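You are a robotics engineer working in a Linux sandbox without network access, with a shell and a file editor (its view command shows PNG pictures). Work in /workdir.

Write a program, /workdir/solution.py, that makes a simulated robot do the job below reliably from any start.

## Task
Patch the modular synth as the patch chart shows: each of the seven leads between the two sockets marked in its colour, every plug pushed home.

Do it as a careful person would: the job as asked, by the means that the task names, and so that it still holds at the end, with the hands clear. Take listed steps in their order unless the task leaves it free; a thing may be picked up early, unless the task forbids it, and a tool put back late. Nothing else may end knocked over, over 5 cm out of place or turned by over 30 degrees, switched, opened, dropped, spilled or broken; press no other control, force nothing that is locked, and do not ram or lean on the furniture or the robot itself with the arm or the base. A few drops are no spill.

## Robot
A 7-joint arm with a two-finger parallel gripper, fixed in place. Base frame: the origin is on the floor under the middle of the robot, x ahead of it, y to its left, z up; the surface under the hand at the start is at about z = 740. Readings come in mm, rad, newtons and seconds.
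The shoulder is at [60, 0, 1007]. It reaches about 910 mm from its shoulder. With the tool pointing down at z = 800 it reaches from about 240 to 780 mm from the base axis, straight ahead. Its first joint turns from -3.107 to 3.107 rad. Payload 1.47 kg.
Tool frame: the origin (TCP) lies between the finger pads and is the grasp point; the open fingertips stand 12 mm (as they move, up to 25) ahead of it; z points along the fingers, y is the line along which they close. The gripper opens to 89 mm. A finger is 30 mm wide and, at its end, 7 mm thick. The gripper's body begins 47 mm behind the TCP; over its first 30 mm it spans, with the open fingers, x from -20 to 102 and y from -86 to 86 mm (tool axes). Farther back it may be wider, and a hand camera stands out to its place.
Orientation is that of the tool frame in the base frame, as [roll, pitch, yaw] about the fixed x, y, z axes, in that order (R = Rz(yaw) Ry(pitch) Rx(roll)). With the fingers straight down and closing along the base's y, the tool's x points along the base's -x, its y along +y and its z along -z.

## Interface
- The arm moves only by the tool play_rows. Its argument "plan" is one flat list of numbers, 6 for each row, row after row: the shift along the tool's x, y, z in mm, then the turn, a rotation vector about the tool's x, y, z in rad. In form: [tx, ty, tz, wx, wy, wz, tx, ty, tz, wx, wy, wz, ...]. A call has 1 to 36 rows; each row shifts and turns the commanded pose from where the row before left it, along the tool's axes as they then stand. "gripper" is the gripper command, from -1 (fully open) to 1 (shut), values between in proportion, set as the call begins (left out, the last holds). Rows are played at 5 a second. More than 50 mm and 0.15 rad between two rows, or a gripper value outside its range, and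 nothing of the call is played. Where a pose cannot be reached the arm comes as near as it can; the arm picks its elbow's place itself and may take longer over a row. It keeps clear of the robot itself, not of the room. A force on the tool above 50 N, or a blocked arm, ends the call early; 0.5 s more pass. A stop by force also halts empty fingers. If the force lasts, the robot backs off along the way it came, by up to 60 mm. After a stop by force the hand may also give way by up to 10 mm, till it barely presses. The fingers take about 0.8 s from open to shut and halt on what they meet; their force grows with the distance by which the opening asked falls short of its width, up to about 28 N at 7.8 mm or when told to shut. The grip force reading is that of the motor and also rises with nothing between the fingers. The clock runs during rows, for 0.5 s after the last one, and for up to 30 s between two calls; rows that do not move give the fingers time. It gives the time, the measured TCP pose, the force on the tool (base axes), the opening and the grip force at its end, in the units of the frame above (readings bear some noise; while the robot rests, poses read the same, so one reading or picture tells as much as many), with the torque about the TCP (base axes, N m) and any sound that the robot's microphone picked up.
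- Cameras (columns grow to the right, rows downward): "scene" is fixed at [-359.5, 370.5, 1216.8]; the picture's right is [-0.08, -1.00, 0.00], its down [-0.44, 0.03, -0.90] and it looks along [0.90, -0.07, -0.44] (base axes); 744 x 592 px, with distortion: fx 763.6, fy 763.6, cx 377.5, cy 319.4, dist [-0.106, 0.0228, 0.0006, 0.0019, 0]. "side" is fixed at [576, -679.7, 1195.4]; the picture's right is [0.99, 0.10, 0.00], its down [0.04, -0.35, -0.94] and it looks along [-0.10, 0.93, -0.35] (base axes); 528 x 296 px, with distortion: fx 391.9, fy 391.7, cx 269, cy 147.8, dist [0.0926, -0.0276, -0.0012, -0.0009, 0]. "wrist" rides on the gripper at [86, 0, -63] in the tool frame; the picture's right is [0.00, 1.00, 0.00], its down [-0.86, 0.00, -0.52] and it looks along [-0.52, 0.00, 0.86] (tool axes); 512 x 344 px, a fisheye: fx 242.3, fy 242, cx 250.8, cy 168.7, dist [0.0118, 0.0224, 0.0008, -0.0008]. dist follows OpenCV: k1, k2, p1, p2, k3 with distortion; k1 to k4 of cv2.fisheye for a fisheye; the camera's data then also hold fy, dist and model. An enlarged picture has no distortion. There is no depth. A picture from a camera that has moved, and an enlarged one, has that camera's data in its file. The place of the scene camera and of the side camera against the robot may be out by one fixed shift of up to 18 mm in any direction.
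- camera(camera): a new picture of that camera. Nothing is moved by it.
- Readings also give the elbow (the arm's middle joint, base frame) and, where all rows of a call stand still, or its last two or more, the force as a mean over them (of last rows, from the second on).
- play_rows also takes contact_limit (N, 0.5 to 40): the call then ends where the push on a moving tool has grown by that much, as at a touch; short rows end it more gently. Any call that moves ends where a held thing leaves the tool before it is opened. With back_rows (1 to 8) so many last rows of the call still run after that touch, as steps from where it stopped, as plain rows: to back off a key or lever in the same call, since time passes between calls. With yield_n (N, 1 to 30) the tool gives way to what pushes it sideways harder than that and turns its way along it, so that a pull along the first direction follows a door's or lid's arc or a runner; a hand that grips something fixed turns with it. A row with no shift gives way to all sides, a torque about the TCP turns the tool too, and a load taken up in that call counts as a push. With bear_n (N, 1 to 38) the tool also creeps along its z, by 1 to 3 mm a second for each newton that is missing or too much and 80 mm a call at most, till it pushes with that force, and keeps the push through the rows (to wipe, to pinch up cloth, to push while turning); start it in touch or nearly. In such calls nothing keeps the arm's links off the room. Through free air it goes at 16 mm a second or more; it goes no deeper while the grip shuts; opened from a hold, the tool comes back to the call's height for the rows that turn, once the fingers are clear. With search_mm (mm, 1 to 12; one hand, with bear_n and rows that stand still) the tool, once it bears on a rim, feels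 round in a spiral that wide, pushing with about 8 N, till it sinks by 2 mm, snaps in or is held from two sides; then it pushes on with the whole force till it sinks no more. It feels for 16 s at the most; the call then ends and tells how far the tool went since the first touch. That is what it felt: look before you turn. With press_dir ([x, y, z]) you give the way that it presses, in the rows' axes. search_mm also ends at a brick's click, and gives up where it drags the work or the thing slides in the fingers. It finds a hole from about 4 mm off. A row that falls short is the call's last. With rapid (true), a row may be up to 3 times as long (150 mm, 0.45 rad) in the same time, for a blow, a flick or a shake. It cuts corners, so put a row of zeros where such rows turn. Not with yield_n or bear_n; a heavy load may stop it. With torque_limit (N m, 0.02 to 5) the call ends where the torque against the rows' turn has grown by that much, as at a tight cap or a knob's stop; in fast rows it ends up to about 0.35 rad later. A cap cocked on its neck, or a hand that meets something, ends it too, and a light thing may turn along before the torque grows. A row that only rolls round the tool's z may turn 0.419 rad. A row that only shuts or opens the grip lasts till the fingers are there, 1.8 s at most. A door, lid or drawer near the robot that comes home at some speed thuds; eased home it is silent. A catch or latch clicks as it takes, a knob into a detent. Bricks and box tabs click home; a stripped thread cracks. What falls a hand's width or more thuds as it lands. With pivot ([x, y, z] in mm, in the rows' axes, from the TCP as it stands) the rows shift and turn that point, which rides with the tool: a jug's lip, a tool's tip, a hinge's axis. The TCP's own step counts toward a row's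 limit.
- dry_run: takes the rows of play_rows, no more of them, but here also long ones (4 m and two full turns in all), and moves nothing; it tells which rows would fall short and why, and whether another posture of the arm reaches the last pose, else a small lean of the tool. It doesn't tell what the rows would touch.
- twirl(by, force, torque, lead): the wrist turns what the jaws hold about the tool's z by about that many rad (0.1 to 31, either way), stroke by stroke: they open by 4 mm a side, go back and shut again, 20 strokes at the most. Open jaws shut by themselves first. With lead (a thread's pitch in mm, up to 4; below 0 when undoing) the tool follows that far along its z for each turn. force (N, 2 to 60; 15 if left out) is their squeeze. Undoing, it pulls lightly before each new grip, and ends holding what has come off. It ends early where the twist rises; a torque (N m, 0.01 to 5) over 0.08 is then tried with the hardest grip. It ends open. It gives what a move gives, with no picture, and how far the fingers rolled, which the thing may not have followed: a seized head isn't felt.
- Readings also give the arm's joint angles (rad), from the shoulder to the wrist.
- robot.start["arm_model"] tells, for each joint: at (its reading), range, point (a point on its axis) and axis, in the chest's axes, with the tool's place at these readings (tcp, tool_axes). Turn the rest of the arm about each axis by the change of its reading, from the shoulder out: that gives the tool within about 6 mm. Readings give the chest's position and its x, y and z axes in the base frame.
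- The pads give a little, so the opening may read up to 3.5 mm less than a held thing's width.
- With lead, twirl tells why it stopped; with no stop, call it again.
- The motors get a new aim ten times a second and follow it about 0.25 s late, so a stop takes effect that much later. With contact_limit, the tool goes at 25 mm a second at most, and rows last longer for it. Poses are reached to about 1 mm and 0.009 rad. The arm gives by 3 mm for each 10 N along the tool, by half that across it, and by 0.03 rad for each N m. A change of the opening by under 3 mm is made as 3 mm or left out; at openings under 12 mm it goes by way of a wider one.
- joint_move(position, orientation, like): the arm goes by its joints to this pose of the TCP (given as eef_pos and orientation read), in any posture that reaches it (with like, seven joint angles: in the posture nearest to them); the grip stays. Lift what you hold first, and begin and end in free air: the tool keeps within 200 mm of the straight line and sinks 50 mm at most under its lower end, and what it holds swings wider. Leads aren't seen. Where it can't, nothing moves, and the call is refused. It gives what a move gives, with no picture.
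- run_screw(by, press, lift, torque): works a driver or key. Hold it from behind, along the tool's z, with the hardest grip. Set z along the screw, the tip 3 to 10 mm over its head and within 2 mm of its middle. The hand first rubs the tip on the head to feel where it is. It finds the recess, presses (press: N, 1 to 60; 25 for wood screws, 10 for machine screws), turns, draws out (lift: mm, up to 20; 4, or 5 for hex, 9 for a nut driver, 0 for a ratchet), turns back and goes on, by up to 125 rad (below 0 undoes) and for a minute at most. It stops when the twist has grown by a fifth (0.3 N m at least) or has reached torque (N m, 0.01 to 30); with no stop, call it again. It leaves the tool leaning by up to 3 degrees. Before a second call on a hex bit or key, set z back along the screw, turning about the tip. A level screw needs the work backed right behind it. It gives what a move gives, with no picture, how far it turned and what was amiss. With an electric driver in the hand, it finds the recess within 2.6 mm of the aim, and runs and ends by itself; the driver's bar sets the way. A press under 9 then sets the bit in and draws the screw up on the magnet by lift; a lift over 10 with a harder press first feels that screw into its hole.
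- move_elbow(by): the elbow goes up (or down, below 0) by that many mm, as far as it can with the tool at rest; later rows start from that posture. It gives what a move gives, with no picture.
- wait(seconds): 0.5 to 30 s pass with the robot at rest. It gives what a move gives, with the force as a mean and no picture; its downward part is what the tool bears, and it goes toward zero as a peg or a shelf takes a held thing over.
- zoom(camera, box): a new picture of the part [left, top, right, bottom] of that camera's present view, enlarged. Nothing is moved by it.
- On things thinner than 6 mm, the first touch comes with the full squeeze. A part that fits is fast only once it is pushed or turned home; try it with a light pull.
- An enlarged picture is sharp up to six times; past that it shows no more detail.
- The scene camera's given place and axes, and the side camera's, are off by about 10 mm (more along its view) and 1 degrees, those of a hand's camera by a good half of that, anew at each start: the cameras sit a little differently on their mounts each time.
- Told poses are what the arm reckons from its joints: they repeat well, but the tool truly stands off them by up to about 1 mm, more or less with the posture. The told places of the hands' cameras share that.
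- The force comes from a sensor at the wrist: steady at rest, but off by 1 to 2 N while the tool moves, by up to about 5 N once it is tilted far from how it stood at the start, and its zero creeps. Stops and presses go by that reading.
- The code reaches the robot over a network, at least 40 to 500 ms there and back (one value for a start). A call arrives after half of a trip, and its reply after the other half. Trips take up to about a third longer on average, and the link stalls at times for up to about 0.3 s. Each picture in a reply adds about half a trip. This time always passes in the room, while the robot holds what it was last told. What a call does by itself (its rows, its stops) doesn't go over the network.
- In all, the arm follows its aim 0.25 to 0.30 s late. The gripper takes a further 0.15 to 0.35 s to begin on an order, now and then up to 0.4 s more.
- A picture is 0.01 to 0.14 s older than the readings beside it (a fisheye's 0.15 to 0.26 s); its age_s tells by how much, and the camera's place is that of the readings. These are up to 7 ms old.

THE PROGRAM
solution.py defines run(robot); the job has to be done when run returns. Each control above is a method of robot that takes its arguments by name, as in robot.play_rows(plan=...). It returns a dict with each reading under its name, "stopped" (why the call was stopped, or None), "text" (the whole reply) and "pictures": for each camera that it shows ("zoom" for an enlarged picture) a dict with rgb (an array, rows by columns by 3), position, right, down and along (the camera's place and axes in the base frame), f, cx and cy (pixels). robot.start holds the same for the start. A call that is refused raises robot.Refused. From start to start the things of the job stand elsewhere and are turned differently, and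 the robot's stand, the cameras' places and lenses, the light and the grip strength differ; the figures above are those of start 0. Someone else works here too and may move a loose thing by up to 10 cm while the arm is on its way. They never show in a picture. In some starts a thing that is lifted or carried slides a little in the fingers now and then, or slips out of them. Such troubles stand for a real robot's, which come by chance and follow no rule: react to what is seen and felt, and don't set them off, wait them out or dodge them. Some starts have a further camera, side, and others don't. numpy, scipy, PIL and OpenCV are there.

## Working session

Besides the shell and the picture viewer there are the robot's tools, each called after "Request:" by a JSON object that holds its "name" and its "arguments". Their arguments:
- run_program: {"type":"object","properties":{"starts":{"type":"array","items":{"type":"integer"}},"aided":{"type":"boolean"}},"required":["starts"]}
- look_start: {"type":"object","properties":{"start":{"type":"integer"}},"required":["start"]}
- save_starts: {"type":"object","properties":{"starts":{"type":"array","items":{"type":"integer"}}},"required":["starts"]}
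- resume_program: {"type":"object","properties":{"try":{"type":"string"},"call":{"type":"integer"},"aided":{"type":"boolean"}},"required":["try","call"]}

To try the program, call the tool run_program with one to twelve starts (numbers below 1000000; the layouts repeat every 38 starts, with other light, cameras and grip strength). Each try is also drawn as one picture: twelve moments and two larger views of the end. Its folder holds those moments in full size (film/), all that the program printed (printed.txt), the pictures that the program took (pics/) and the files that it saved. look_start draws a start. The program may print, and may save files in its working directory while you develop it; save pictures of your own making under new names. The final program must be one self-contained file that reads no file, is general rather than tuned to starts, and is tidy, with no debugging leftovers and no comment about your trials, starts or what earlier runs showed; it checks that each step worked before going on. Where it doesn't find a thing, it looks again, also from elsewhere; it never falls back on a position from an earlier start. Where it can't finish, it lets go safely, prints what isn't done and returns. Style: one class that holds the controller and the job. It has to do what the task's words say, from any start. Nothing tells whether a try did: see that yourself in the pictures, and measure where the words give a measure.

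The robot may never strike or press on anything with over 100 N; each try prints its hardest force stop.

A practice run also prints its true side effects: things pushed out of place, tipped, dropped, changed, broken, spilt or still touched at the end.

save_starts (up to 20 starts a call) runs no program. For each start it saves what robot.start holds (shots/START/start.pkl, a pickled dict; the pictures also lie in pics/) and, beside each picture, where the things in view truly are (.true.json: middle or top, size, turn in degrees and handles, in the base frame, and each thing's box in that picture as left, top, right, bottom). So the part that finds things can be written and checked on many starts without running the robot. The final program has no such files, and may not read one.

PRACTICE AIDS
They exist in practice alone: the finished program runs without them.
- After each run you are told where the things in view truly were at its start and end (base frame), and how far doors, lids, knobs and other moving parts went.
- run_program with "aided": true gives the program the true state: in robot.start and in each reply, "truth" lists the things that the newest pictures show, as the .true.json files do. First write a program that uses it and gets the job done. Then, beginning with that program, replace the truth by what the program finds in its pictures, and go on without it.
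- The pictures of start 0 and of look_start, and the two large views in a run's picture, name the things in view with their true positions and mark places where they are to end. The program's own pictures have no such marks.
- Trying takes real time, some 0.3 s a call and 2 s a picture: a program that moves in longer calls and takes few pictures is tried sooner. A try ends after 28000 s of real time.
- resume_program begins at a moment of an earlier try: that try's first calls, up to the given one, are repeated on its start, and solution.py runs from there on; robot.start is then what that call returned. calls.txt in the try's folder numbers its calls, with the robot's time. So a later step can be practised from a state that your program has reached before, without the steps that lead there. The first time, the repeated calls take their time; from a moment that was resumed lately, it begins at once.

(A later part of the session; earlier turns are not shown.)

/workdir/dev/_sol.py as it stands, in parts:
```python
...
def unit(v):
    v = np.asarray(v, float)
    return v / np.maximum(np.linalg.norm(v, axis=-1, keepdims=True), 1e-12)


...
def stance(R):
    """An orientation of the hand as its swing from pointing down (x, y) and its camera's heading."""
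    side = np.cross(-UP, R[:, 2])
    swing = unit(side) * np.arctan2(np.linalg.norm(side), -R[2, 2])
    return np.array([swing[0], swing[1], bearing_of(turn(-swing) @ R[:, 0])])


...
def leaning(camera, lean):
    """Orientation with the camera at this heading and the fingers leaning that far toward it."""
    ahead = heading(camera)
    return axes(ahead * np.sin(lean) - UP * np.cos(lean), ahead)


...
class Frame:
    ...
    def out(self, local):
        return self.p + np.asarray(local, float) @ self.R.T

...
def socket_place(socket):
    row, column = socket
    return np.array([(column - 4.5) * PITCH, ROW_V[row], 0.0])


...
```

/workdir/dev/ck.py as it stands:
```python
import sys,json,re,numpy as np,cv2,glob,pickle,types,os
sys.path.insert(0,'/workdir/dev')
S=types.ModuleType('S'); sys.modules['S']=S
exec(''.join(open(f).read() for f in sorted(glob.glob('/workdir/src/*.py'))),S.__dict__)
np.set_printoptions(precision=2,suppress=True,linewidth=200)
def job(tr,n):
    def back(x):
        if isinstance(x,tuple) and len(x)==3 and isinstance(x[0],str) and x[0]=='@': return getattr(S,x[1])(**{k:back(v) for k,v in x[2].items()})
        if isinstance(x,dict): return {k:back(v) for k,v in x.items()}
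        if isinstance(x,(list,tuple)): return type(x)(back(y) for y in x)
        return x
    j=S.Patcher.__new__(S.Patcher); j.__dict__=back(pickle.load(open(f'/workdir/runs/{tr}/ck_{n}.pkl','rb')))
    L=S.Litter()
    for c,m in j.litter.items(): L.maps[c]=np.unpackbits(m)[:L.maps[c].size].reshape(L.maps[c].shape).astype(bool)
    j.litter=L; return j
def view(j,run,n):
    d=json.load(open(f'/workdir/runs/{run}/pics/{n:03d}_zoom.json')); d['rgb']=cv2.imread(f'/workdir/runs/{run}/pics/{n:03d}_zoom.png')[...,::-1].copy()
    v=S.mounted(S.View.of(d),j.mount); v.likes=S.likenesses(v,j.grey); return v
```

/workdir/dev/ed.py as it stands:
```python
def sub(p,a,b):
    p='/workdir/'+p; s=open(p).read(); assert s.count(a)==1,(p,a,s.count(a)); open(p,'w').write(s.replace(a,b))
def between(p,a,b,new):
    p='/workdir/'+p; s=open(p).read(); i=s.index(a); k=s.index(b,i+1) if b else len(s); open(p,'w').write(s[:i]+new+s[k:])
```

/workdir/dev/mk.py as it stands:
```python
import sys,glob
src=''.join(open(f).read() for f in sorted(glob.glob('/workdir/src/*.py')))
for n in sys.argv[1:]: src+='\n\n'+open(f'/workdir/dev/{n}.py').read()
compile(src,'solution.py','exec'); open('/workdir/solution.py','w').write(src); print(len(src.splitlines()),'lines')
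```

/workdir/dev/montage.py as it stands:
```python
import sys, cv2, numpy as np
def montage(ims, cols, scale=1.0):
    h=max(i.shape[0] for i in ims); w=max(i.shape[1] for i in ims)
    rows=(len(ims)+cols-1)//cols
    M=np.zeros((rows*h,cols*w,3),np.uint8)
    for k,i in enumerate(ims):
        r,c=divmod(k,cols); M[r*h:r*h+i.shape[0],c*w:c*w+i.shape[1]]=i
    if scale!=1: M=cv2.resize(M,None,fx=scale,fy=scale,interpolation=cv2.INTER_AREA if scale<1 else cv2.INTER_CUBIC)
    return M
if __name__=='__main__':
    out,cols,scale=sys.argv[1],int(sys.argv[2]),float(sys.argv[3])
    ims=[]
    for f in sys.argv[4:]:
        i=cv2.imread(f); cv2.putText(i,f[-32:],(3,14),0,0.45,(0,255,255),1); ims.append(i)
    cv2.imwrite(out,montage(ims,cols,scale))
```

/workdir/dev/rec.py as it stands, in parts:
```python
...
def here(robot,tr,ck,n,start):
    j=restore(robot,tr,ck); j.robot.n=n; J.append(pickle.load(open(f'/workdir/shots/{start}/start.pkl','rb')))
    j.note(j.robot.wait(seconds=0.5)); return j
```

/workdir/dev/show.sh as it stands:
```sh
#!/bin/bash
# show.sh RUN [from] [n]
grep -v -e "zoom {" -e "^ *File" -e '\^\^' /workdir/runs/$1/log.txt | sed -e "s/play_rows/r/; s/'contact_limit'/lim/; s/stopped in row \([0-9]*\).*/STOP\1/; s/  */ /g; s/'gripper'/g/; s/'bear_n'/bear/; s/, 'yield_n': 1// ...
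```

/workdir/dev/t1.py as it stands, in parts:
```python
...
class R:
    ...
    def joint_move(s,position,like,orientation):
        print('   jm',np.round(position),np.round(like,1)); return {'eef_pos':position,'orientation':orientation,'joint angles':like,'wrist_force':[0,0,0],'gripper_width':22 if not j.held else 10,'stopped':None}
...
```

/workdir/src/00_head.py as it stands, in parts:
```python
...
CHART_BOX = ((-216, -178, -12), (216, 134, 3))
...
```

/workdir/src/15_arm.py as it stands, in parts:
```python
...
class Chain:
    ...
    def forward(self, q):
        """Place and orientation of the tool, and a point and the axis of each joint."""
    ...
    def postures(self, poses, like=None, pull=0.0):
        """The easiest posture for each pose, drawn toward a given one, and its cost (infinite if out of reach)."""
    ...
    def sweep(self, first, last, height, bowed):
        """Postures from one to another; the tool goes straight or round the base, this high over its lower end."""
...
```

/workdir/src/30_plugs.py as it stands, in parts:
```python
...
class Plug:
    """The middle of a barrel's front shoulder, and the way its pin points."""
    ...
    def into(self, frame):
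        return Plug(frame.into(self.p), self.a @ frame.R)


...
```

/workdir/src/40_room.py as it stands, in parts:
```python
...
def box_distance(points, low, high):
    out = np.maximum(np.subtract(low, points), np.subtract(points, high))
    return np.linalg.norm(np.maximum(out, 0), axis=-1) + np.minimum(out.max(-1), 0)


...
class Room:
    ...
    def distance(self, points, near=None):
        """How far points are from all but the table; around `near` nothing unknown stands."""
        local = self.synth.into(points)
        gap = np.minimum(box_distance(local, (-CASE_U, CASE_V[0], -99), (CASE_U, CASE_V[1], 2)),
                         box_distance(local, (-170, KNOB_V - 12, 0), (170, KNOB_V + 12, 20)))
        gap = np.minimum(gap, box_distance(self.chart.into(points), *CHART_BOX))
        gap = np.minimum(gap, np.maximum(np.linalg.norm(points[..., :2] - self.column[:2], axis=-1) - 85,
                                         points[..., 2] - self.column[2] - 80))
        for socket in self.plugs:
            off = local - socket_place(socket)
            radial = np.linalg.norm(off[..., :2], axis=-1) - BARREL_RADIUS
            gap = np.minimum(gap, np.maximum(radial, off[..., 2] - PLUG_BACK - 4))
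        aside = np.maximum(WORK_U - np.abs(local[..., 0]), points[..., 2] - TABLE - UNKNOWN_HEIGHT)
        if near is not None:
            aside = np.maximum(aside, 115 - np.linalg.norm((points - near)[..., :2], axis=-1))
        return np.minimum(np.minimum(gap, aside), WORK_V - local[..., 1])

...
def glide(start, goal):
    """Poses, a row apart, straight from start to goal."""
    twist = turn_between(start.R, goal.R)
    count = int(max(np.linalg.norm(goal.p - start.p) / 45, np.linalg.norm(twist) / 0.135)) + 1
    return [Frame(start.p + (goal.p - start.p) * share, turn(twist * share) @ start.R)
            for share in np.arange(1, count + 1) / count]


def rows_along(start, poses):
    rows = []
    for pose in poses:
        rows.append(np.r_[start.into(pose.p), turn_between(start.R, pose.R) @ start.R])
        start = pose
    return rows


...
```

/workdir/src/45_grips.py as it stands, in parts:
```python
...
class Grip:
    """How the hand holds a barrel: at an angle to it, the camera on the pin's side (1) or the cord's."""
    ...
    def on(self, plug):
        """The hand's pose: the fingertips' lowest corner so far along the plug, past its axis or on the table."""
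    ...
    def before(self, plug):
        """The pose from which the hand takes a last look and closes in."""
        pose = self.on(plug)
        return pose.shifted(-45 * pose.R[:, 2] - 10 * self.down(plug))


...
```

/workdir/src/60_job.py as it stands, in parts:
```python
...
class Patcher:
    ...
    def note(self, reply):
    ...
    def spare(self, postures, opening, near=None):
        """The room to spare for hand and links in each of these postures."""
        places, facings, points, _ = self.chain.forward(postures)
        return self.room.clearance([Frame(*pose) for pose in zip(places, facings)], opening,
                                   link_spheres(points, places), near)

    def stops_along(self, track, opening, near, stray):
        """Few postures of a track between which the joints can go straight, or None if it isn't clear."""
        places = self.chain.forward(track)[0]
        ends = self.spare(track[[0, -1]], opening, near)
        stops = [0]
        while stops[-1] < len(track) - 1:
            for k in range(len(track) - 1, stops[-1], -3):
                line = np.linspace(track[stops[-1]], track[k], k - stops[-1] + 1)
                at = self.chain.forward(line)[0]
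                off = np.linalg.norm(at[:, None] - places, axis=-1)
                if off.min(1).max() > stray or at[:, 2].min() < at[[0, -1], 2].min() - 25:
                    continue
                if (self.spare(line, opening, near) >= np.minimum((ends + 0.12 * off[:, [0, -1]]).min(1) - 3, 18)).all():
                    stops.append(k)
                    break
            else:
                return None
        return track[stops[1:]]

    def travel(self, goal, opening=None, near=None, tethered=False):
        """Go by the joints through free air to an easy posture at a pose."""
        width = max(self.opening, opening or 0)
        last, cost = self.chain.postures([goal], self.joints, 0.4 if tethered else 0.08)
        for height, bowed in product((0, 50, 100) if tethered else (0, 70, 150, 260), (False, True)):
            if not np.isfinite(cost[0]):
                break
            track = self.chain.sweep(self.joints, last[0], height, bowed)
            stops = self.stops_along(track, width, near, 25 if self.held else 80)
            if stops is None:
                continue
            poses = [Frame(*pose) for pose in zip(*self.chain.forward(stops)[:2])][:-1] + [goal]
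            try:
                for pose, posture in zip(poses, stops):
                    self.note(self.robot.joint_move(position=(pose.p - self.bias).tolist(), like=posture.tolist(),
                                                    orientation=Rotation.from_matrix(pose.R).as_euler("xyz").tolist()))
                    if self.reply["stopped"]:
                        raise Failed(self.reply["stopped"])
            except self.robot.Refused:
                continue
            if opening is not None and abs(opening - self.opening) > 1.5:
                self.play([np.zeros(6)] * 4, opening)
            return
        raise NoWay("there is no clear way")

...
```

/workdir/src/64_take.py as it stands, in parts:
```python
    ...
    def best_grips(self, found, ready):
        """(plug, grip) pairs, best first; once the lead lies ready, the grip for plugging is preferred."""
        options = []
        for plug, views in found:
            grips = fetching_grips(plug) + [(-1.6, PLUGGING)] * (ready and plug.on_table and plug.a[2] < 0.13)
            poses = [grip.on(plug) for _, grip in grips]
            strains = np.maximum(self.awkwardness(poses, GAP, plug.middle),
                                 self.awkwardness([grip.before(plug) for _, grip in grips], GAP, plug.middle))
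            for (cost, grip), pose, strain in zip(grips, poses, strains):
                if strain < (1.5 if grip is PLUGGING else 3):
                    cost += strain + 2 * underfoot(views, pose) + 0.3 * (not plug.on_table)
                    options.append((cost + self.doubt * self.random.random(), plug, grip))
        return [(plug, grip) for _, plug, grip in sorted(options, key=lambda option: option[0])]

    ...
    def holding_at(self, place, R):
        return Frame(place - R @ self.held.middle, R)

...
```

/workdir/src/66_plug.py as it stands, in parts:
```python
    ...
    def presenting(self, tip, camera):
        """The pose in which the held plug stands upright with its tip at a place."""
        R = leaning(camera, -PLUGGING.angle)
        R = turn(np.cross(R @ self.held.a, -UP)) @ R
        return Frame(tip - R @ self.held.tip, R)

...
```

```bash
cd /workdir; Q=1 dev/show.sh 022_start8 30 70; echo; grep -A14 Traceback runs/022_start0/log.txt | tail -6
```

```text
< sight_synth True
> survey
 [22 t=28.9] joint_move 0 p=[495.8 139.2 1057.7] F=[-0.6 0.1 0.2] w=88.7 q=[0.3 0.1 0.0 1.6 0.0 1.6 -2.3] 
 [23 t=31.1] r 4 {g: 0.51} p=[495.9 138.9 1057.6] F=[-0.5 0.2 0.2] w=22.0 q=[0.3 0.1 0.0 1.6 0.0 1.6 -2.3] 
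 [24 t=31.9] r 1 p=[495.9 138.9 1057.6] F=[-0.4 0.1 0.2] w=22.0 q=[0.3 0.1 0.0 1.6 0.0 1.6 -2.3] 
 [26 t=34.2] joint_move 0 p=[361.6 -187.3 1057.6] F=[-0.3 0.4 0.2] w=22.0 q=[0.0 -0.3 -0.5 2.0 -0.1 1.6 -2.5] 
 [27 t=35.0] r 1 p=[362.0 -187.0 1057.6] F=[-0.5 0.0 0.4] w=22.0 q=[0.0 -0.3 -0.5 2.0 -0.1 1.6 -2.5] 
 [29 t=38.3] joint_move 0 p=[464.5 -439.5 1059.2] F=[0.0 0.2 0.2] w=22.0 q=[-0.8 0.5 -0.0 1.2 0.0 1.5 -2.4] 
 [30 t=39.9] r 1 p=[463.5 -440.3 1059.2] F=[-0.2 0.3 -0.1] w=22.0 q=[-0.8 0.5 -0.0 1.2 0.0 1.5 -2.4] 
CK 31 prepared
> plug_in purple [1,0]
> take purple [1,0]
> locate purple
> plugs_near purple [ 517.36 -482.72 745.5 ]
 [32 t=41.8] joint_move 0 p=[517.5 -483.2 958.3] F=[-0.5 0.0 -0.3] w=22.0 q=[-0.8 0.8 -0.0 1.0 0.0 1.4 -2.4] 
 [33 t=42.6] r 1 p=[517.9 -483.2 959.1] F=[0.0 0.3 0.0] w=22.0 q=[-0.8 0.8 -0.0 1.0 0.0 1.4 -2.4] 
 [35 t=46.1] joint_move 0 p=[511.5 -478.2 940.3] F=[0.1 0.5 -0.2] w=22.0 q=[-0.8 0.7 -0.0 1.1 0.0 1.3 -0.3] 
 [36 t=46.9] r 1 p=[511.5 -478.1 939.9] F=[-0.1 0.2 0.0] w=22.0 q=[-0.8 0.7 -0.0 1.1 0.0 1.3 -0.3] 
< fit_plug [Plug([ 565.51 -482.56 744.91],[0.36 0.93 0. ]),1.00]
< fit_plug [Plug([ 565.53 -482.65 745.36],[ 0.35 0.94 -0.01]),1.00]
< fit_plug [Plug([ 522.6 -469.52 745.84],[ 0.32 0.95 -0.01]),1.00]
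< fit_plug [Plug([ 522.5 -469.46 745.43],[ 0.31 0.95 -0.03]),1.00]
< plugs_near [[Plug([ 565.53 -482.65 745.36],[ 0.35 0.94 -0.01]),[V,V]],[Plug([ 522.5 -469.46 745.43],[ 0.31 0.95 -0.03]),[V,V]]]
< locate [[Plug([ 565.53 -482.65 745.36],[ 0.35 0.94 -0.01]),[V,V]],[Plug([ 522.5 -469.46 745.43],[ 0.31 0.95 -0.03]),[V,V]]]
> grasp purple Plug([ 565.53 -482.65 745.36],[ 0.35 0.94 -0.01]) Grip(89,-1,27,0)
 [38 t=50.4] joint_move 0 p=[559.0 -494.2 828.6] F=[-0.2 0.1 -0.5] w=22.0 q=[-0.8 1.0 -0.0 0.9 0.0 1.3 1.0] 
 [39 t=51.3] joint_move 0 p=[562.6 -495.1 821.3] F=[0.0 0.4 -0.1] w=22.0 q=[-0.8 1.1 -0.1 0.8 0.1 1.3 1.1] 
 [40 t=52.1] r 1 p=[562.2 -494.9 821.3] F=[-0.1 0.2 0.0] w=22.0 q=[-0.8 1.1 -0.1 0.8 0.1 1.3 1.1] 
< fit_plug [Plug([ 565.78 -482.77 746.41],[ 0.35 0.94 -0.01]),1.00]
 [42 t=53.5] r 3 p=[562.2 -495.0 782.8] F=[-0.1 0.3 -0.3] w=22.0 q=[-0.8 1.1 -0.1 0.9 0.1 1.2 1.1] 
 [43 t=54.3] r 1 p=[561.8 -494.7 771.9] F=[-0.2 0.3 -0.1] w=22.0 q=[-0.8 1.1 -0.1 0.9 0.1 1.2 1.1] 
 [44 t=56.0] r 8 {lim: 3.0} p=[561.7 -494.5 769.0] F=[-0.3 0.1 0.6] w=22.0 q=[-0.8 1.1 -0.1 0.9 0.1 1.2 1.1] STOP6
 [45 t=56.8] r 1 p=[561.7 -494.5 769.0] F=[-0.3 0.2 0.4] w=22.0 q=[-0.8 1.1 -0.1 0.9 0.1 1.2 1.1] 
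 [46 t=58.2] r 2 {g: 1.0} p=[561.7 -494.4 769.2] F=[-0.4 0.1 0.4] w=9.9 q=[-0.8 1.1 -0.1 0.9 0.1 1.1 1.1] 
> lay_down purple [1,0]
> spot_for purple [1,0]
< spot_for Plug([ 371.62 -122.46 745.81],[0.7 0.71 0. ])
 [47 t=60.0] r 2 p=[561.2 -495.3 824.3] F=[-0.1 0.3 -0.7] w=9.9 q=[-0.8 1.1 -0.1 0.8 0.1 1.3 1.1] 
> hoist
! hoist Failed: there is no clear way
! lay_down Failed: there is no clear way
! take Failed: there is no clear way
! plug_in Failed: there is no clear way
Traceback (most recent call last):
<run_path>.NoWay: there is no clear way


  File "solution.py", line 1570, in g
    try: r=f(*a,**k)
           ~^^^^^^^^
  File "solution.py", line 1351, in take
    options = self.best_grips(self.locate(colour), self.anchor(colour) is not None)
  File "solution.py", line 1206, in best_grips
```

View /workdir/runs/022_start8/film.png

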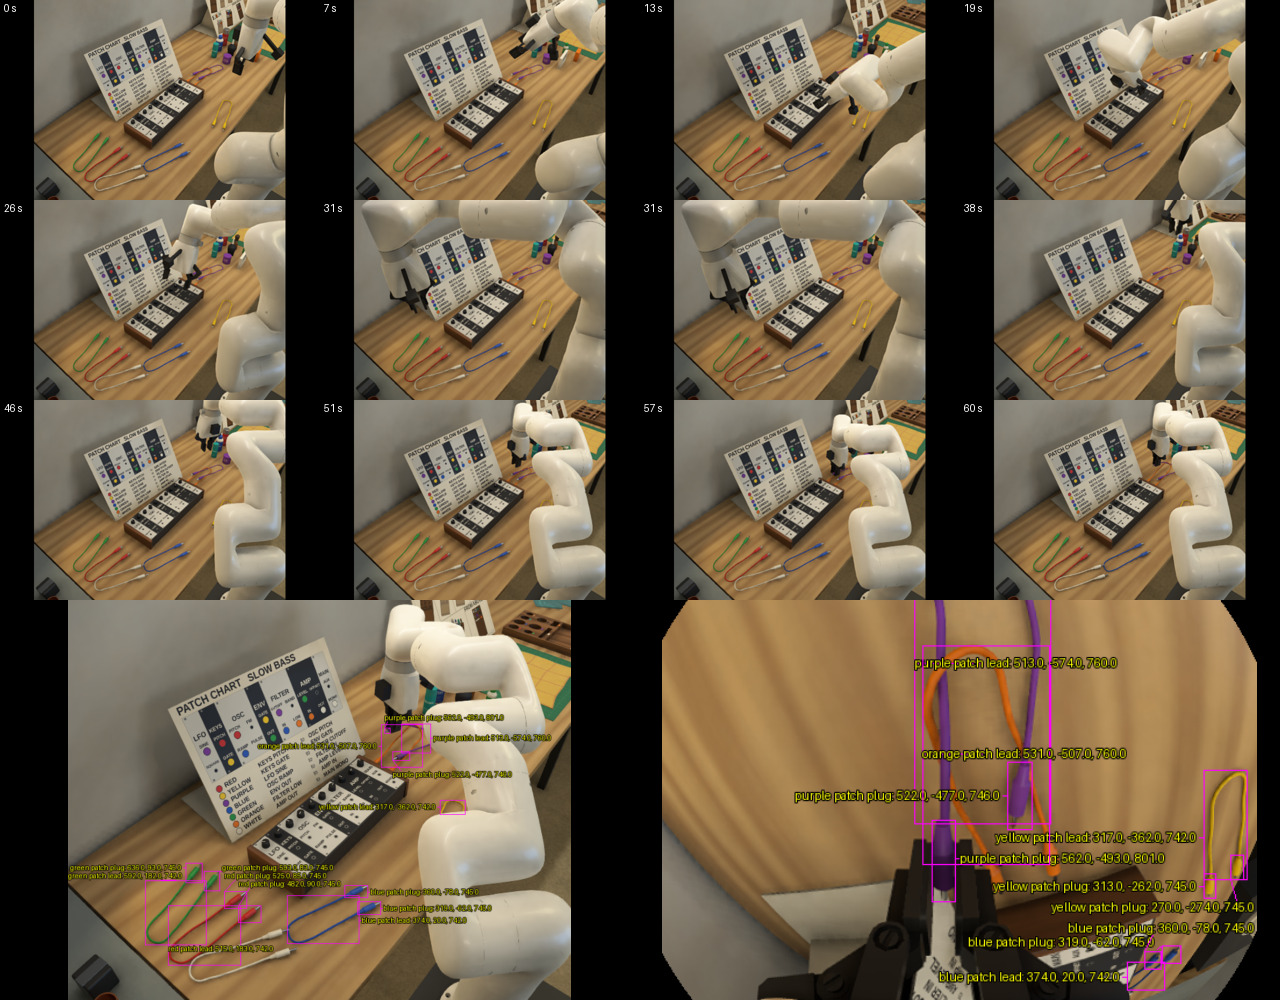

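```bash
cd /workdir/dev; python3 - <<'E'
from ed import *
sub('src/64_take.py','(ready and plug.on_table and plug.a[2] < 0.13)','bool(ready and plug.on_table and plug.a[2] < 0.13)')
E
cat > t2.py <<'E'
from ck import *
j=job('022_start8',31)
j.random=np.random.default_rng(0); j.doubt=0
j.joints=np.array([-0.8,1.1,-0.1,0.8,0.1,1.3,1.1])
pl=S.Plug(np.array([565.53,-482.65,745.36]),S.unit([.35,.94,0]))
g=S.Grip(np.radians(89),-1,27)
pose=g.before(pl)
q,c=j.chain.postures([pose],j.joints,1.0); j.joints=q[0]; j.tool=pose; j.held=pl.into(g.on(pl)); j.opening=10
print(j.room.synth.into(pose.p), j.room.chart.into(pose.p), j.room.synth.into(j.room.chart.p))
R=S.leaning(S.stance(j.tool.R)[2],0)
above=j.tool.out(j.held.middle)*[1,1,0]
above=above*np.clip(np.linalg.norm(above),270,620)/np.linalg.norm(above)+S.UP*(S.TABLE+S.HANGING)
goal=j.holding_at(above,R); print(j.room.synth.into(goal.p))
last,cost=j.chain.postures([goal],j.joints,0.08); print(last,cost)
for h in (0,70,150,260):
    tr=j.chain.sweep(j.joints,last[0],h,False)
    print(h,np.round(j.spare(tr,10,j.tool.p)).astype(int)[::2])
    print(np.round(j.chain.forward(tr)[0][::8]).tolist())
E
python3 t2.py
```

```text
[313.66  87.18  28.24] [ 276.8 -121.9   62.3] [ 52.6  234.35 102.74]
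[228.14  -8.2  312.9 ]
[[-0.79  0.4   0.    1.11 -0.    1.63  1.14]] [0.08]
0 [  2   3   4   5   5   7  18  30  41  53  65  77  89  98 100 112 124 128 132 136 140 141 135 134 140]
[[561.0, -495.0, 822.0], [545.0, -481.0, 869.0], [529.0, -467.0, 916.0], [513.0, -453.0, 964.0], [497.0, -438.0, 1012.0], [481.0, -424.0, 1059.0], [465.0, -410.0, 1106.0]]
70 [  2   2   3  10  26  36  46  57  67  77  87  94  96 106 111 116 120 124 129 133 137 141 135 134 140]
[[561.0, -495.0, 822.0], [559.0, -493.0, 897.0], [540.0, -476.0, 939.0], [521.0, -460.0, 981.0], [502.0, -443.0, 1023.0], [484.0, -427.0, 1065.0], [465.0, -410.0, 1106.0]]
150 [  2   2   3  21  44  58  81  87  88  88  90  92  94  99 104 109 114 119 125 133 140 140 134 135 140]
[[561.0, -495.0, 822.0], [561.0, -495.0, 915.0], [552.0, -487.0, 984.0], [530.0, -468.0, 1014.0], [509.0, -449.0, 1045.0], [487.0, -429.0, 1076.0], [465.0, -410.0, 1106.0]]
260 [  2   2   6  35  57  81  90  92 107 134 144 146 147 149 151 153 155 155 150 146 141 136 134 137 140]
[[561.0, -495.0, 822.0], [561.0, -495.0, 933.0], [561.0, -495.0, 1045.0], [543.0, -479.0, 1086.0], [517.0, -456.0, 1093.0], [491.0, -433.0, 1100.0], [465.0, -410.0, 1106.0]]
```

```bash
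cd /workdir/dev; python3 - <<'E'
from ed import *
sub('src/60_job.py','def stops_along(self, track, opening, near, stray):','def stops_along(self, track, opening, near, need):')
sub('src/60_job.py','''if off.min(1).max() > stray or at''','''if off.min(1).max() > (25 if self.held else 80) or at''')
sub('src/60_job.py','.min(1) - 3, 18)).all()','.min(1) - 3, need)).all()')
sub('src/60_job.py','''        for height, bowed in product((0, 50, 100) if tethered else (0, 70, 150, 260), (False, True)):
''','''        for need, height, bowed in product((18, 8, 0), (0, 50, 100) if tethered else (0, 70, 150, 260), (False, True)):
''')
sub('src/60_job.py','near, 25 if self.held else 80)','near, need)')
sub('src/40_room.py','box_distance(self.chart.into(points), *CHART_BOX))','box_distance(self.chart.into(points), *CHART_BOX) - 6)')
E
cd ..; python3 dev/mk.py rec e6
```

```text
1599 lines
```

Request:
{"name": "run_program", "arguments": {"starts": [0,1,5,8]}}

```text
start 0: the program ran to its end; ended at 336 s after 224 calls; force stops 0; side effects: none; picture: runs/023_start0/film.png
truly, at the start (base frame, mm): red patch lead middle [283.0, 505.0, 742.0]; red patch plug middle [331.0, 419.0, 745.0], turned -135.0 degrees; red patch plug middle [364.0, 448.0, 745.0], turned -135.0 degrees; yellow patch lead middle [489.0, -21.0, 742.0]; yellow patch plug middle [442.0, 67.0, 745.0], turned -162.0 degrees; yellow patch plug middle [485.0, 79.0, 745.0], turned -162.0 degrees; purple patch lead middle [802.0, -9.0, 742.0]; purple patch plug middle [735.0, 65.0, 745.0], turned -148.0 degrees; purple patch plug middle [773.0, 86.0, 745.0], turned -147.0 degrees; blue patch lead middle [153.0, 332.0, 742.0]; blue patch plug middle [233.0, 273.0, 745.0], turned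 -111.0 degrees; blue patch plug middle [250.0, 314.0, 745.0], turned -111.0 degrees; green patch lead middle [442.0, 588.0, 742.0]; green patch plug middle [495.0, 503.0, 745.0], turned -132.0 degrees; green patch plug middle [526.0, 534.0, 745.0], turned -132.0 degrees; orange patch lead middle [719.0, -47.0, 742.0]
truly, at the end (base frame, mm): red patch lead middle [283.0, 505.0, 742.0]; red patch plug middle [331.0, 419.0, 745.0], turned -135.0 degrees; red patch plug middle [364.0, 448.0, 745.0], turned -135.0 degrees; yellow patch lead middle [489.0, -21.0, 743.0]; yellow patch plug middle [442.0, 67.0, 745.0], turned -165.0 degrees; yellow patch plug middle [485.0, 79.0, 746.0], turned -165.0 degrees; purple patch lead middle [341.0, 333.0, 789.0]; purple patch plug middle [374.0, 224.0, 746.0], turned -156.0 degrees; purple patch plug middle [395.0, 344.0, 803.0], turned 51.0 degrees; blue patch lead middle [153.0, 332.0, 742.0]; blue patch plug middle [233.0, 273.0, 745.0], turned -111.0 degrees; blue patch plug middle [250.0, 314.0, 745.0], turned -111.0 degrees; green patch lead middle [442.0, 588.0, 742.0]; green patch plug middle [495.0, 503.0, 745.0], turned -132.0 degrees; green patch plug middle [526.0, 534.0, 745.0], turned -132.0 degrees; orange patch lead middle [719.0, -47.0, 742.0]
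purple (1, 0) True 164.0
Failed('the purple plug does not stay where it is laid')

start 1: the program ran to its end; ended at 142 s after 97 calls; force stops 0; side effects: mod purple lead b is still touched; picture: runs/023_start1/film.png
truly, at the start (base frame, mm): red patch lead middle [328.0, 577.0, 744.0]; red patch plug middle [381.0, 492.0, 745.0], turned -138.0 degrees; red patch plug middle [408.0, 523.0, 745.0], turned -50.0 degrees; yellow patch lead middle [671.0, -27.0, 742.0]; yellow patch plug middle [603.0, 46.0, 745.0], turned -148.0 degrees; yellow patch plug middle [641.0, 68.0, 745.0], turned -147.0 degrees; purple patch lead middle [867.0, 93.0, 742.0]; purple patch plug middle [790.0, 156.0, 745.0], turned -140.0 degrees; purple patch plug middle [825.0, 183.0, 745.0], turned -139.0 degrees; blue patch lead middle [307.0, 375.0, 742.0]; blue patch plug middle [372.0, 300.0, 745.0], turned -124.0 degrees; blue patch plug middle [398.0, 335.0, 745.0], turned -124.0 degrees; green patch lead middle [374.0, 606.0, 744.0]; green patch plug middle [451.0, 551.0, 745.0], turned -109.0 degrees; green patch plug middle [476.0, 585.0, 745.0], turned -131.0 degrees; orange patch lead middle [794.0, 31.0, 742.0]
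truly, at the end (base frame, mm): red patch lead middle [328.0, 577.0, 744.0]; red patch plug middle [381.0, 492.0, 745.0], turned -138.0 degrees; red patch plug middle [408.0, 523.0, 745.0], turned -50.0 degrees; yellow patch lead middle [670.0, -28.0, 743.0]; yellow patch plug middle [603.0, 46.0, 745.0], turned -150.0 degrees; yellow patch plug middle [639.0, 67.0, 746.0], turned -151.0 degrees; purple patch lead middle [400.0, 413.0, 905.0]; purple patch plug middle [456.0, 387.0, 760.0], turned -103.0 degrees; purple patch plug middle [409.0, 379.0, 968.0], turned 48.0 degrees; blue patch lead middle [307.0, 375.0, 742.0]; blue patch plug middle [372.0, 300.0, 745.0], turned -124.0 degrees; blue patch plug middle [398.0, 335.0, 745.0], turned -124.0 degrees; green patch lead middle [374.0, 606.0, 744.0]; green patch plug middle [451.0, 551.0, 745.0], turned -109.0 degrees; green patch plug middle [476.0, 585.0, 745.0], turned -131.0 degrees; orange patch lead middle [791.0, 29.0, 743.0]
NoWay('there is no clear way')

start 5: the program ran to its end; ended at 116 s after 78 calls; force stops 0; side effects: mod purple lead b is still touched; picture: runs/023_start5/film.png
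truly, at the start (base frame, mm): red patch lead middle [517.0, 242.0, 742.0]; red patch plug middle [484.0, 148.0, 745.0], turned 177.0 degrees; red patch plug middle [528.0, 143.0, 745.0], turned 176.0 degrees; yellow patch lead middle [297.0, -313.0, 742.0]; yellow patch plug middle [313.0, -214.0, 745.0], turned 160.0 degrees; yellow patch plug middle [354.0, -231.0, 745.0], turned 161.0 degrees; purple patch lead middle [523.0, -513.0, 744.0]; purple patch plug middle [538.0, -415.0, 745.0], turned -111.0 degrees; purple patch plug middle [572.0, -429.0, 745.0], turned 163.0 degrees; blue patch lead middle [367.0, 52.0, 742.0]; blue patch plug middle [351.0, -33.0, 745.0], turned 167.0 degrees; blue patch plug middle [393.0, -46.0, 745.0], turned 160.0 degrees; green patch lead middle [592.0, 229.0, 742.0]; green patch plug middle [598.0, 130.0, 745.0], turned -161.0 degrees; green patch plug middle [640.0, 142.0, 745.0], turned -161.0 degrees; orange patch lead middle [478.0, -487.0, 743.0]
truly, at the end (base frame, mm): red patch lead middle [517.0, 242.0, 742.0]; red patch plug middle [484.0, 148.0, 745.0], turned 177.0 degrees; red patch plug middle [528.0, 143.0, 745.0], turned 176.0 degrees; yellow patch lead middle [297.0, -313.0, 742.0]; yellow patch plug middle [313.0, -214.0, 746.0], turned -22.0 degrees; yellow patch plug middle [354.0, -231.0, 745.0], turned 158.0 degrees; purple patch lead middle [327.0, -242.0, 786.0]; purple patch plug middle [360.0, -128.0, 745.0], turned -47.0 degrees; purple patch plug middle [412.0, -316.0, 855.0], turned 45.0 degrees; blue patch lead middle [367.0, 52.0, 742.0]; blue patch plug middle [351.0, -33.0, 745.0], turned 167.0 degrees; blue patch plug middle [393.0, -46.0, 745.0], turned 160.0 degrees; green patch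 lead middle [592.0, 229.0, 742.0]; green patch plug middle [598.0, 130.0, 745.0], turned -161.0 degrees; green patch plug middle [640.0, 142.0, 745.0], turned -161.0 degrees; orange patch lead middle [506.0, -467.0, 743.0]
NoWay('there is no clear way')

start 8: the program ran to its end; ended at 153 s after 122 calls; force stops 0; side effects: mod purple lead a is still touched; picture: runs/023_start8/film.png
truly, at the start (base frame, mm): red patch lead middle [515.0, 183.0, 742.0]; red patch plug middle [482.0, 90.0, 745.0], turned 175.0 degrees; red patch plug middle [525.0, 85.0, 745.0], turned 175.0 degrees; yellow patch lead middle [317.0, -362.0, 742.0]; yellow patch plug middle [270.0, -274.0, 745.0], turned -162.0 degrees; yellow patch plug middle [313.0, -262.0, 745.0], turned -161.0 degrees; purple patch lead middle [511.0, -578.0, 743.0]; purple patch plug middle [521.0, -479.0, 745.0], turned -109.0 degrees; purple patch plug middle [563.0, -492.0, 745.0], turned -180.0 degrees; blue patch lead middle [374.0, 20.0, 742.0]; blue patch plug middle [319.0, -62.0, 745.0], turned 161.0 degrees; blue patch plug middle [360.0, -78.0, 745.0], turned 160.0 degrees; green patch lead middle [592.0, 182.0, 742.0]; green patch plug middle [593.0, 83.0, 745.0], turned -163.0 degrees; green patch plug middle [636.0, 93.0, 745.0], turned -163.0 degrees; orange patch lead middle [530.0, -508.0, 743.0]
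truly, at the end (base frame, mm): red patch lead middle [515.0, 183.0, 742.0]; red patch plug middle [482.0, 90.0, 745.0], turned 175.0 degrees; red patch plug middle [525.0, 85.0, 745.0], turned 175.0 degrees; yellow patch lead middle [318.0, -363.0, 743.0]; yellow patch plug middle [270.0, -274.0, 746.0], turned -164.0 degrees; yellow patch plug middle [310.0, -265.0, 746.0], turned 20.0 degrees; purple patch lead middle [302.0, -64.0, 798.0]; purple patch plug middle [326.0, 46.0, 835.0], turned -59.0 degrees; purple patch plug middle [385.0, -114.0, 746.0], turned 76.0 degrees; blue patch lead middle [374.0, 20.0, 742.0]; blue patch plug middle [319.0, -62.0, 745.0], turned 161.0 degrees; blue patch plug middle [360.0, -78.0, 745.0], turned 160.0 degrees; green patch lead middle [592.0, 182.0, 742.0]; green patch plug middle [593.0, 83.0, 745.0], turned -163.0 degrees; green patch plug middle [636.0, 93.0, 745.0], turned -163.0 degrees; orange patch lead middle [431.0, -489.0, 743.0]
NoWay('there is no clear way')
```

```bash
cd /workdir; for s in 1 5 8; do echo == $s; Q=1 dev/show.sh 023_start$s 1 999 | grep -B16 -m1 '^! ' ; done; echo; dev/show.sh 023_start0 1 999 | grep -v '^ \[' | grep -v -e fit_plug -e '< locate' -e '> locate' | sed -n '30,90p' | cut -c1-130; ls runs/023_start0
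```

```text
== 1
 [82] joint_move REFUSED it found no way there; nothing moved
 [83 t=137.0] joint_move 0 p=[387.3 363.9 983.4] F=[0.4 0.0 0.0] w=10.3 q=[-0.3 -0.6 1.2 2.5 1.0 0.3 2.5] 
 [84] joint_move REFUSED it found no way there; nothing moved
 [85] joint_move REFUSED it found no way there; nothing moved
 [86] joint_move REFUSED it found no way there; nothing moved
 [87] joint_move REFUSED it found no way there; nothing moved
 [88] joint_move REFUSED it found no way there; nothing moved
 [89] joint_move REFUSED it found no way there; nothing moved
 [90] joint_move REFUSED it found no way there; nothing moved
 [91] joint_move REFUSED it found no way there; nothing moved
 [92] joint_move REFUSED it found no way there; nothing moved
 [93] joint_move REFUSED it found no way there; nothing moved
 [94] joint_move REFUSED it found no way there; nothing moved
 [95] joint_move REFUSED it found no way there; nothing moved
 [96] joint_move REFUSED it found no way there; nothing moved
 [97] joint_move REFUSED it found no way there; nothing moved
! bring Failed: there is no clear way
== 5
< fit_plug [Plug([ 391.74 -388.99 746.15],[ 0.69 -0.73 0.01]),1.00]
 [69 t=103.9] r 3 p=[370.7 -365.3 782.5] F=[-0.4 0.2 0.2] w=22.0 q=[-1.0 0.7 0.1 2.7 -0.1 -1.3 -0.1] 
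 [70 t=105.0] r 1 p=[370.4 -365.1 771.8] F=[-0.3 -0.1 0.2] w=22.0 q=[-1.0 0.8 0.1 2.6 -0.1 -1.3 -0.1] 
 [71 t=107.4] r 8 {lim: 3.0} p=[370.5 -365.3 765.3] F=[-0.3 0.3 0.5] w=22.0 q=[-1.0 0.8 0.1 2.6 -0.1 -1.3 -0.1] STOP8
 [72 t=108.8] r 3 p=[370.5 -365.3 765.3] F=[-0.4 0.1 0.3] w=22.0 q=[-1.0 0.8 0.1 2.6 -0.1 -1.3 -0.1] 
< fit_plug [Plug([ 391.87 -389.12 744.95],[ 0.69 -0.73 -0.03]),1.00]
 [74 t=110.9] r 2 {g: 1.0} p=[371.0 -364.5 766.2] F=[-0.3 0.0 0.2] w=10.4 q=[-1.0 0.8 0.1 2.6 -0.1 -1.3 -0.1] 
> check_held purple
< fit_plug [Plug([ 392.12 -388.23 745.74],[ 0.68 -0.73 -0.03]),0.75]
< check_held None held Plug([-1.73 0.01 38.16],[0.47 0. 0.88])
> camera_for [1,0]
< camera_for -3.13
> bring purple [1,0] -3.13
 [76 t=112.6] r 2 p=[367.5 -339.7 823.1] F=[-0.5 0.1 0.0] w=10.4 q=[-1.0 0.5 0.1 2.8 -0.0 -1.2 -0.1] 
 [77 t=115.0] joint_move 0 p=[394.4 -301.8 875.6] F=[-0.4 0.1 -0.1] w=10.4 q=[-0.9 0.3 0.2 2.9 0.1 -1.1 0.3] 
 [78] joint_move REFUSED it found no way there; nothing moved
! bring Failed: there is no clear way
== 8
< locate [[Plug([ 373.62 -269.72 745.45],[ 0.88 -0.48 0.01]),[V,V]]]
> grasp purple Plug([ 373.62 -269.72 745.45],[ 0.88 -0.48 0.01]) Grip(75,1,20,0)
 [112 t=140.7] joint_move 0 p=[353.4 -258.4 822.5] F=[0.5 0.5 -0.7] w=22.0 q=[-0.6 -0.1 -0.1 2.7 0.2 0.3 -0.4] 
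 [113 t=141.5] r 1 p=[353.5 -258.4 822.4] F=[0.5 0.4 -0.7] w=22.0 q=[-0.6 -0.1 -0.1 2.7 0.2 0.3 -0.4] 
< fit_plug [Plug([ 374.16 -269.8 746.23],[ 0.87 -0.48 -0.01]),1.00]
 [115 t=143.0] r 3 p=[364.9 -264.7 785.2] F=[0.3 0.5 -0.6] w=22.0 q=[-0.6 0.1 -0.1 2.7 0.3 0.1 -0.5] 
 [116 t=143.8] r 1 p=[365.3 -264.5 775.6] F=[0.2 0.6 -0.8] w=22.0 q=[-0.6 0.1 -0.0 2.7 0.4 0.1 -0.6] 
 [117 t=146.1] r 8 {lim: 3.0} p=[365.0 -264.6 768.5] F=[0.1 0.4 -0.5] w=22.0 q=[-0.6 0.1 -0.0 2.7 0.5 0.1 -0.6] STOP8
 [118 t=146.9] r 1 p=[365.0 -264.5 769.3] F=[0.3 0.3 -0.8] w=22.0 q=[-0.6 0.1 -0.0 2.7 0.5 0.1 -0.6] 
 [119 t=148.5] r 2 {g: 1.0} p=[364.9 -264.4 769.3] F=[0.1 0.4 -0.8] w=10.5 q=[-0.6 0.1 -0.0 2.7 0.5 0.1 -0.6] 
> lay_down purple [1,0]
> spot_for purple [1,0]
< spot_for Plug([325.56 57.26 745.93],[-0.01 1. 0. ])
 [120 t=149.6] r 2 p=[355.0 -258.3 822.5] F=[0.2 0.4 -0.7] w=10.5 q=[-0.6 -0.1 -0.1 2.7 0.2 0.3 -0.4] 
 [121 t=150.4] r 1 p=[354.8 -258.7 865.7] F=[0.1 0.3 -0.9] w=10.5 q=[-0.6 -0.2 -0.1 2.7 0.1 0.4 -0.3] 
 [122 t=153.0] joint_move 0 p=[326.7 44.7 859.7] F=[0.4 0.1 -0.2] w=10.5 q=[-0.0 -0.5 0.0 2.9 0.4 0.8 -1.8] 
! lay_down Failed: there is no clear way

< plugs_near [[Plug([616.44 20.02 745.21],[ 0.97 -0.25 -0. ]),[V,V]]]
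> grasp purple Plug([616.44 20.02 745.21],[ 0.97 -0.25 -0. ]) Grip(30,1,18,0)
> check_held purple
< check_held None held Plug([-2.35 0.26 37.28],[ 0.5 -0. 0.86])
> camera_for [1,0]
< camera_for -2.29
> bring purple [1,0] -2.29
> set_in purple [1,0] -2.29
> aim purple [1,0] 15
> socket_in V [1,0] 15
< socket_in [[394.89 345.07 793.49],[(0 0) (0 1) (1 0) (1 1)]]
> check_held purple
< check_held None held Plug([-2.39 0.42 37.27],[ 0.5 -0. 0.87])
< aim [394.89 345.07 793.49] held Plug([-2.39 0.42 37.27],[ 0.5 -0. 0.87])
> aim purple [1,0] 5
> socket_in V [1,0] 5
< socket_in [[394.74 345.12 793.73],[(0 0) (0 1) (1 0) (1 1)]]
> check_held purple
< check_held None held Plug([-2.31 0.35 37.24],[ 0.5 -0. 0.87])
< aim [394.74 345.12 793.73] held Plug([-2.31 0.35 37.24],[ 0.5 -0. 0.87])
< set_in [394.74 345.12 793.73]
> push_home [394.74 345.12 793.73] 8.48
< push_home True
< plug_in True
CK 106 purple (1 0)
> plug_in purple [1,5]
> take purple [1,5]
> plugs_near purple [371.78 199.43 745.79]
< plugs_near [[Plug([320.07 282.04 745.26],[-0.4 -0.92 -0. ]),[V,V]]]
> grasp purple Plug([320.07 282.04 745.26],[-0.4 -0.92 -0. ]) Grip(89,-1,27,8)
> lay_down purple [1,5]
> spot_for purple [1,5]
< spot_for Plug([377.36 175.99 745.79],[ 0.9 -0.44 0. ])
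> release
> plugs_near purple [366.58 181.27 745.79]
< plugs_near [[Plug([375.16 218.13 745.14],[ 0.35 -0.94 -0. ]),[V,V]]]
> grasp purple Plug([375.16 218.13 745.14],[ 0.35 -0.94 -0. ]) Grip(135,-1,12,0)
> lay_down purple [1,5]
> spot_for purple [1,5]
< spot_for Plug([377.36 175.99 745.79],[ 0.9 -0.44 0. ])
> release
> plugs_near purple [366.58 181.27 745.79]
< plugs_near [[Plug([370.06 193.18 745.27],[ 0.21 -0.98 -0. ]),[V,V]]]
> grasp purple Plug([370.06 193.18 745.27],[ 0.21 -0.98 -0. ]) Grip(105,1,4,0)
> lay_down purple [1,5]
> spot_for purple [1,5]
< spot_for Plug([338.32 176.86 745.79],[ 0.75 -0.66 0. ])
> release
> plugs_near purple [329.27 184.74 745.79]
< plugs_near [[Plug([374.85 233.6 745.15],[ 0.46 -0.89 0. ]),[V,V]]]
> grasp purple Plug([374.85 233.6 745.15],[ 0.46 -0.89 0. ]) Grip(89,-1,27,8)
> lay_down purple [1,5]
> spot_for purple [1,5]
< spot_for Plug([377.36 175.99 745.79],[ 0.9 -0.44 0. ])
> release
> plugs_near purple [366.58 181.27 745.79]
< plugs_near [[Plug([369.54 193.41 745.27],[ 0.22 -0.98 -0. ]),[V,V]]]
> grasp purple Plug([369.54 193.41 745.27],[ 0.22 -0.98 -0. ]) Grip(89,1,27,0)
> lay_down purple [1,5]
> spot_for purple [1,5]
< spot_for Plug([377.36 175.99 745.79],[ 0.9 -0.44 0. ])
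calls.txt
ck
ck_106.pkl
ck_34.pkl
d_0060_lay_down.jpg
d_0084_bring.jpg
d_0106_push_home.jpg
d_0131_lay_down.jpg
d_0154_lay_down.jpg
d_0178_lay_down.jpg
d_0201_lay_down.jpg
d_0224_lay_down.jpg
film
film.png
log.txt
pics
printed.txt
solution.py
```

```bash
cd /workdir; python3 dev/montage.py dev/out/m.png 3 0.55 runs/023_start0/d_0060* runs/023_start0/d_0084* runs/023_start0/d_0106* runs/023_start0/d_0131* runs/023_start0/d_0154* runs/023_start0/d_0224*; Q=1 dev/show.sh 023_start1 1 999 | grep -A14 '> bring'; grep -n "joint_move" runs/023_start1/calls.txt | sed -n '24,30p' | cut -c1-330
```

```text
> bring purple [1,0] -2.36
 [76 t=128.1] r 2 p=[618.1 128.7 824.1] F=[0.1 0.4 -0.1] w=9.9 q=[-0.0 0.4 0.4 2.2 -2.0 0.9 2.5] 
 [77 t=130.6] joint_move 0 p=[509.7 224.3 852.7] F=[0.0 -0.2 0.0] w=10.3 q=[-0.1 0.2 0.7 2.3 -0.8 0.5 2.5] 
 [78 t=133.4] joint_move 0 p=[372.0 346.7 890.0] F=[0.0 0.1 -0.1] w=10.3 q=[-0.3 -0.3 1.3 2.6 0.9 0.2 2.6] 
 [79] joint_move REFUSED it found no way there; nothing moved
 [80] joint_move REFUSED it found no way there; nothing moved
 [81] joint_move REFUSED it found no way there; nothing moved
 [82] joint_move REFUSED it found no way there; nothing moved
 [83 t=137.0] joint_move 0 p=[387.3 363.9 983.4] F=[0.4 0.0 0.0] w=10.3 q=[-0.3 -0.6 1.2 2.5 1.0 0.3 2.5] 
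 [84] joint_move REFUSED it found no way there; nothing moved
 [85] joint_move REFUSED it found no way there; nothing moved
 [86] joint_move REFUSED it found no way there; nothing moved
 [87] joint_move REFUSED it found no way there; nothing moved
 [88] joint_move REFUSED it found no way there; nothing moved
 [89] joint_move REFUSED it found no way there; nothing moved
66:66 115.4 s joint_move
77:77 130.6 s joint_move
78:78 133.4 s joint_move
79:79 137.0 s joint_move
```

View /workdir/dev/out/m.png

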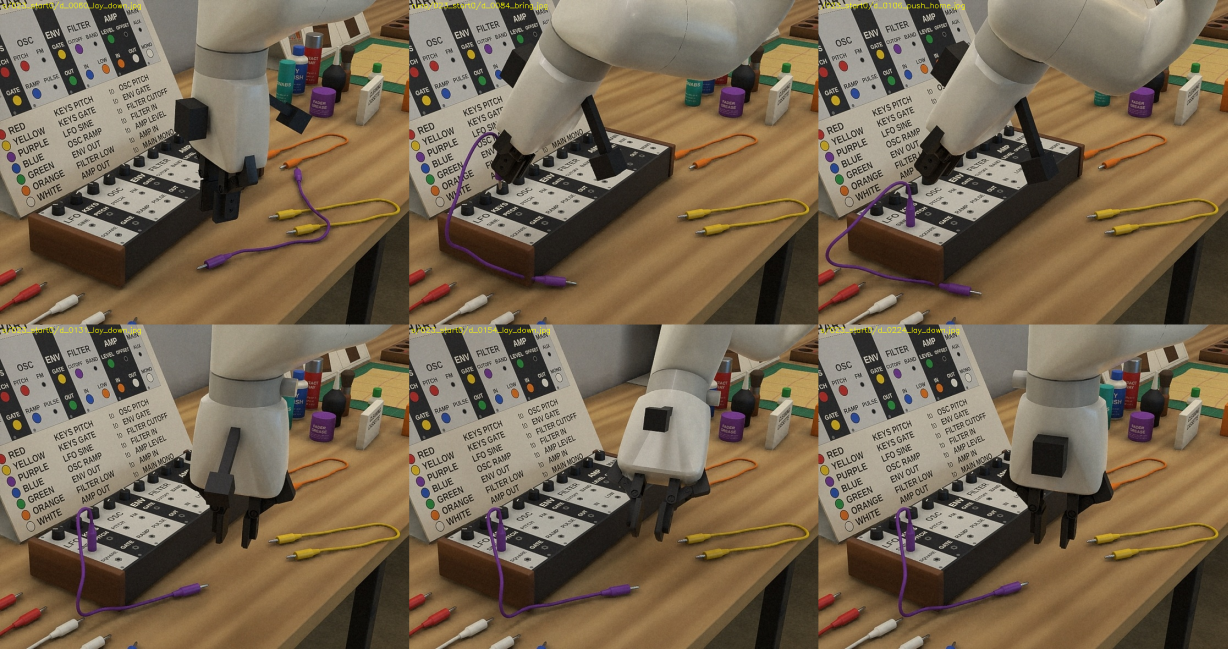

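```bash
cd /workdir; ls runs/023_start1 runs/023_start5 | grep ck_; cat > dev/e9.py <<'E'
def run(robot):
    j=here(robot,'023_start1',34,78,1)
    j.held=Plug(np.array([-2.35,0.26,37.28]),unit([.5,0,.86]))
    for h in (48,60,80,110):
        goal=j.presenting(j.room.synth.out(socket_place((1,0))+[0,0,h]),-2.36)
        q,c=j.chain.postures([goal],j.joints,0.4); print(h,q,c,j.spare(q,10))
        print(j.robot.dry_run(plan=np.ravel(rows_along(j.tool,glide(j.tool,goal))).tolist())['text'][:200])
        for like in ({'like':q[0].tolist()},{}):
            try:
                j.note(j.robot.joint_move(position=goal.p.tolist(),orientation=Rotation.from_matrix(goal.R).as_euler('xyz').tolist(),**like)); print('ok',list(like),j.joints); return
            except robot.Refused as e: print('refused',list(like),str(e)[:80])
E
python3 dev/mk.py rec e9
```

```text
ck_32.pkl
ck_31.pkl
1601 lines
```

```bash
cd /workdir; sed -i "s/'023_start1',34/'023_start1',32/" dev/e9.py; python3 dev/mk.py rec e9
```

```text
1601 lines
```

Request:
{"name": "resume_program", "arguments": {"try": "023_start1", "call": 78}}

```text
start 1: the program ran to its end; ended at 138 s after 4 calls; force stops 0; side effects: mod purple lead b is still touched; picture: runs/024_start1/film.png
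truly, at the start (base frame, mm): red patch lead middle [328.0, 577.0, 744.0]; red patch plug middle [381.0, 492.0, 745.0], turned -138.0 degrees; red patch plug middle [408.0, 523.0, 745.0], turned -50.0 degrees; yellow patch lead middle [671.0, -27.0, 742.0]; yellow patch plug middle [603.0, 46.0, 745.0], turned -148.0 degrees; yellow patch plug middle [641.0, 68.0, 745.0], turned -147.0 degrees; purple patch lead middle [867.0, 93.0, 742.0]; purple patch plug middle [790.0, 156.0, 745.0], turned -140.0 degrees; purple patch plug middle [825.0, 183.0, 745.0], turned -139.0 degrees; blue patch lead middle [307.0, 375.0, 742.0]; blue patch plug middle [372.0, 300.0, 745.0], turned -124.0 degrees; blue patch plug middle [398.0, 335.0, 745.0], turned -124.0 degrees; green patch lead middle [374.0, 606.0, 744.0]; green patch plug middle [451.0, 551.0, 745.0], turned -109.0 degrees; green patch plug middle [476.0, 585.0, 745.0], turned -131.0 degrees; orange patch lead middle [794.0, 31.0, 742.0]
truly, at the end (base frame, mm): red patch lead middle [328.0, 577.0, 744.0]; red patch plug middle [381.0, 492.0, 745.0], turned -138.0 degrees; red patch plug middle [408.0, 523.0, 745.0], turned -50.0 degrees; yellow patch lead middle [670.0, -28.0, 743.0]; yellow patch plug middle [603.0, 46.0, 745.0], turned -150.0 degrees; yellow patch plug middle [639.0, 67.0, 746.0], turned -151.0 degrees; purple patch lead middle [429.0, 464.0, 841.0]; purple patch plug middle [457.0, 381.0, 748.0], turned -122.0 degrees; purple patch plug middle [484.0, 453.0, 864.0], turned 46.0 degrees; blue patch lead middle [307.0, 375.0, 742.0]; blue patch plug middle [372.0, 300.0, 745.0], turned -124.0 degrees; blue patch plug middle [398.0, 335.0, 745.0], turned -124.0 degrees; green patch lead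 middle [374.0, 606.0, 744.0]; green patch plug middle [451.0, 551.0, 745.0], turned -109.0 degrees; green patch plug middle [476.0, 585.0, 745.0], turned -131.0 degrees; orange patch lead middle [791.0, 29.0, 743.0]
48 [[-1.11 -0.85  1.81  2.05  1.4   0.68  2.29]] [1.36] [61.47]
every row is in reach
refused ['like'] it found no way there; nothing moved
ok [] [-1.2  -0.66  1.97  2.06  1.24  0.5   2.34]
```

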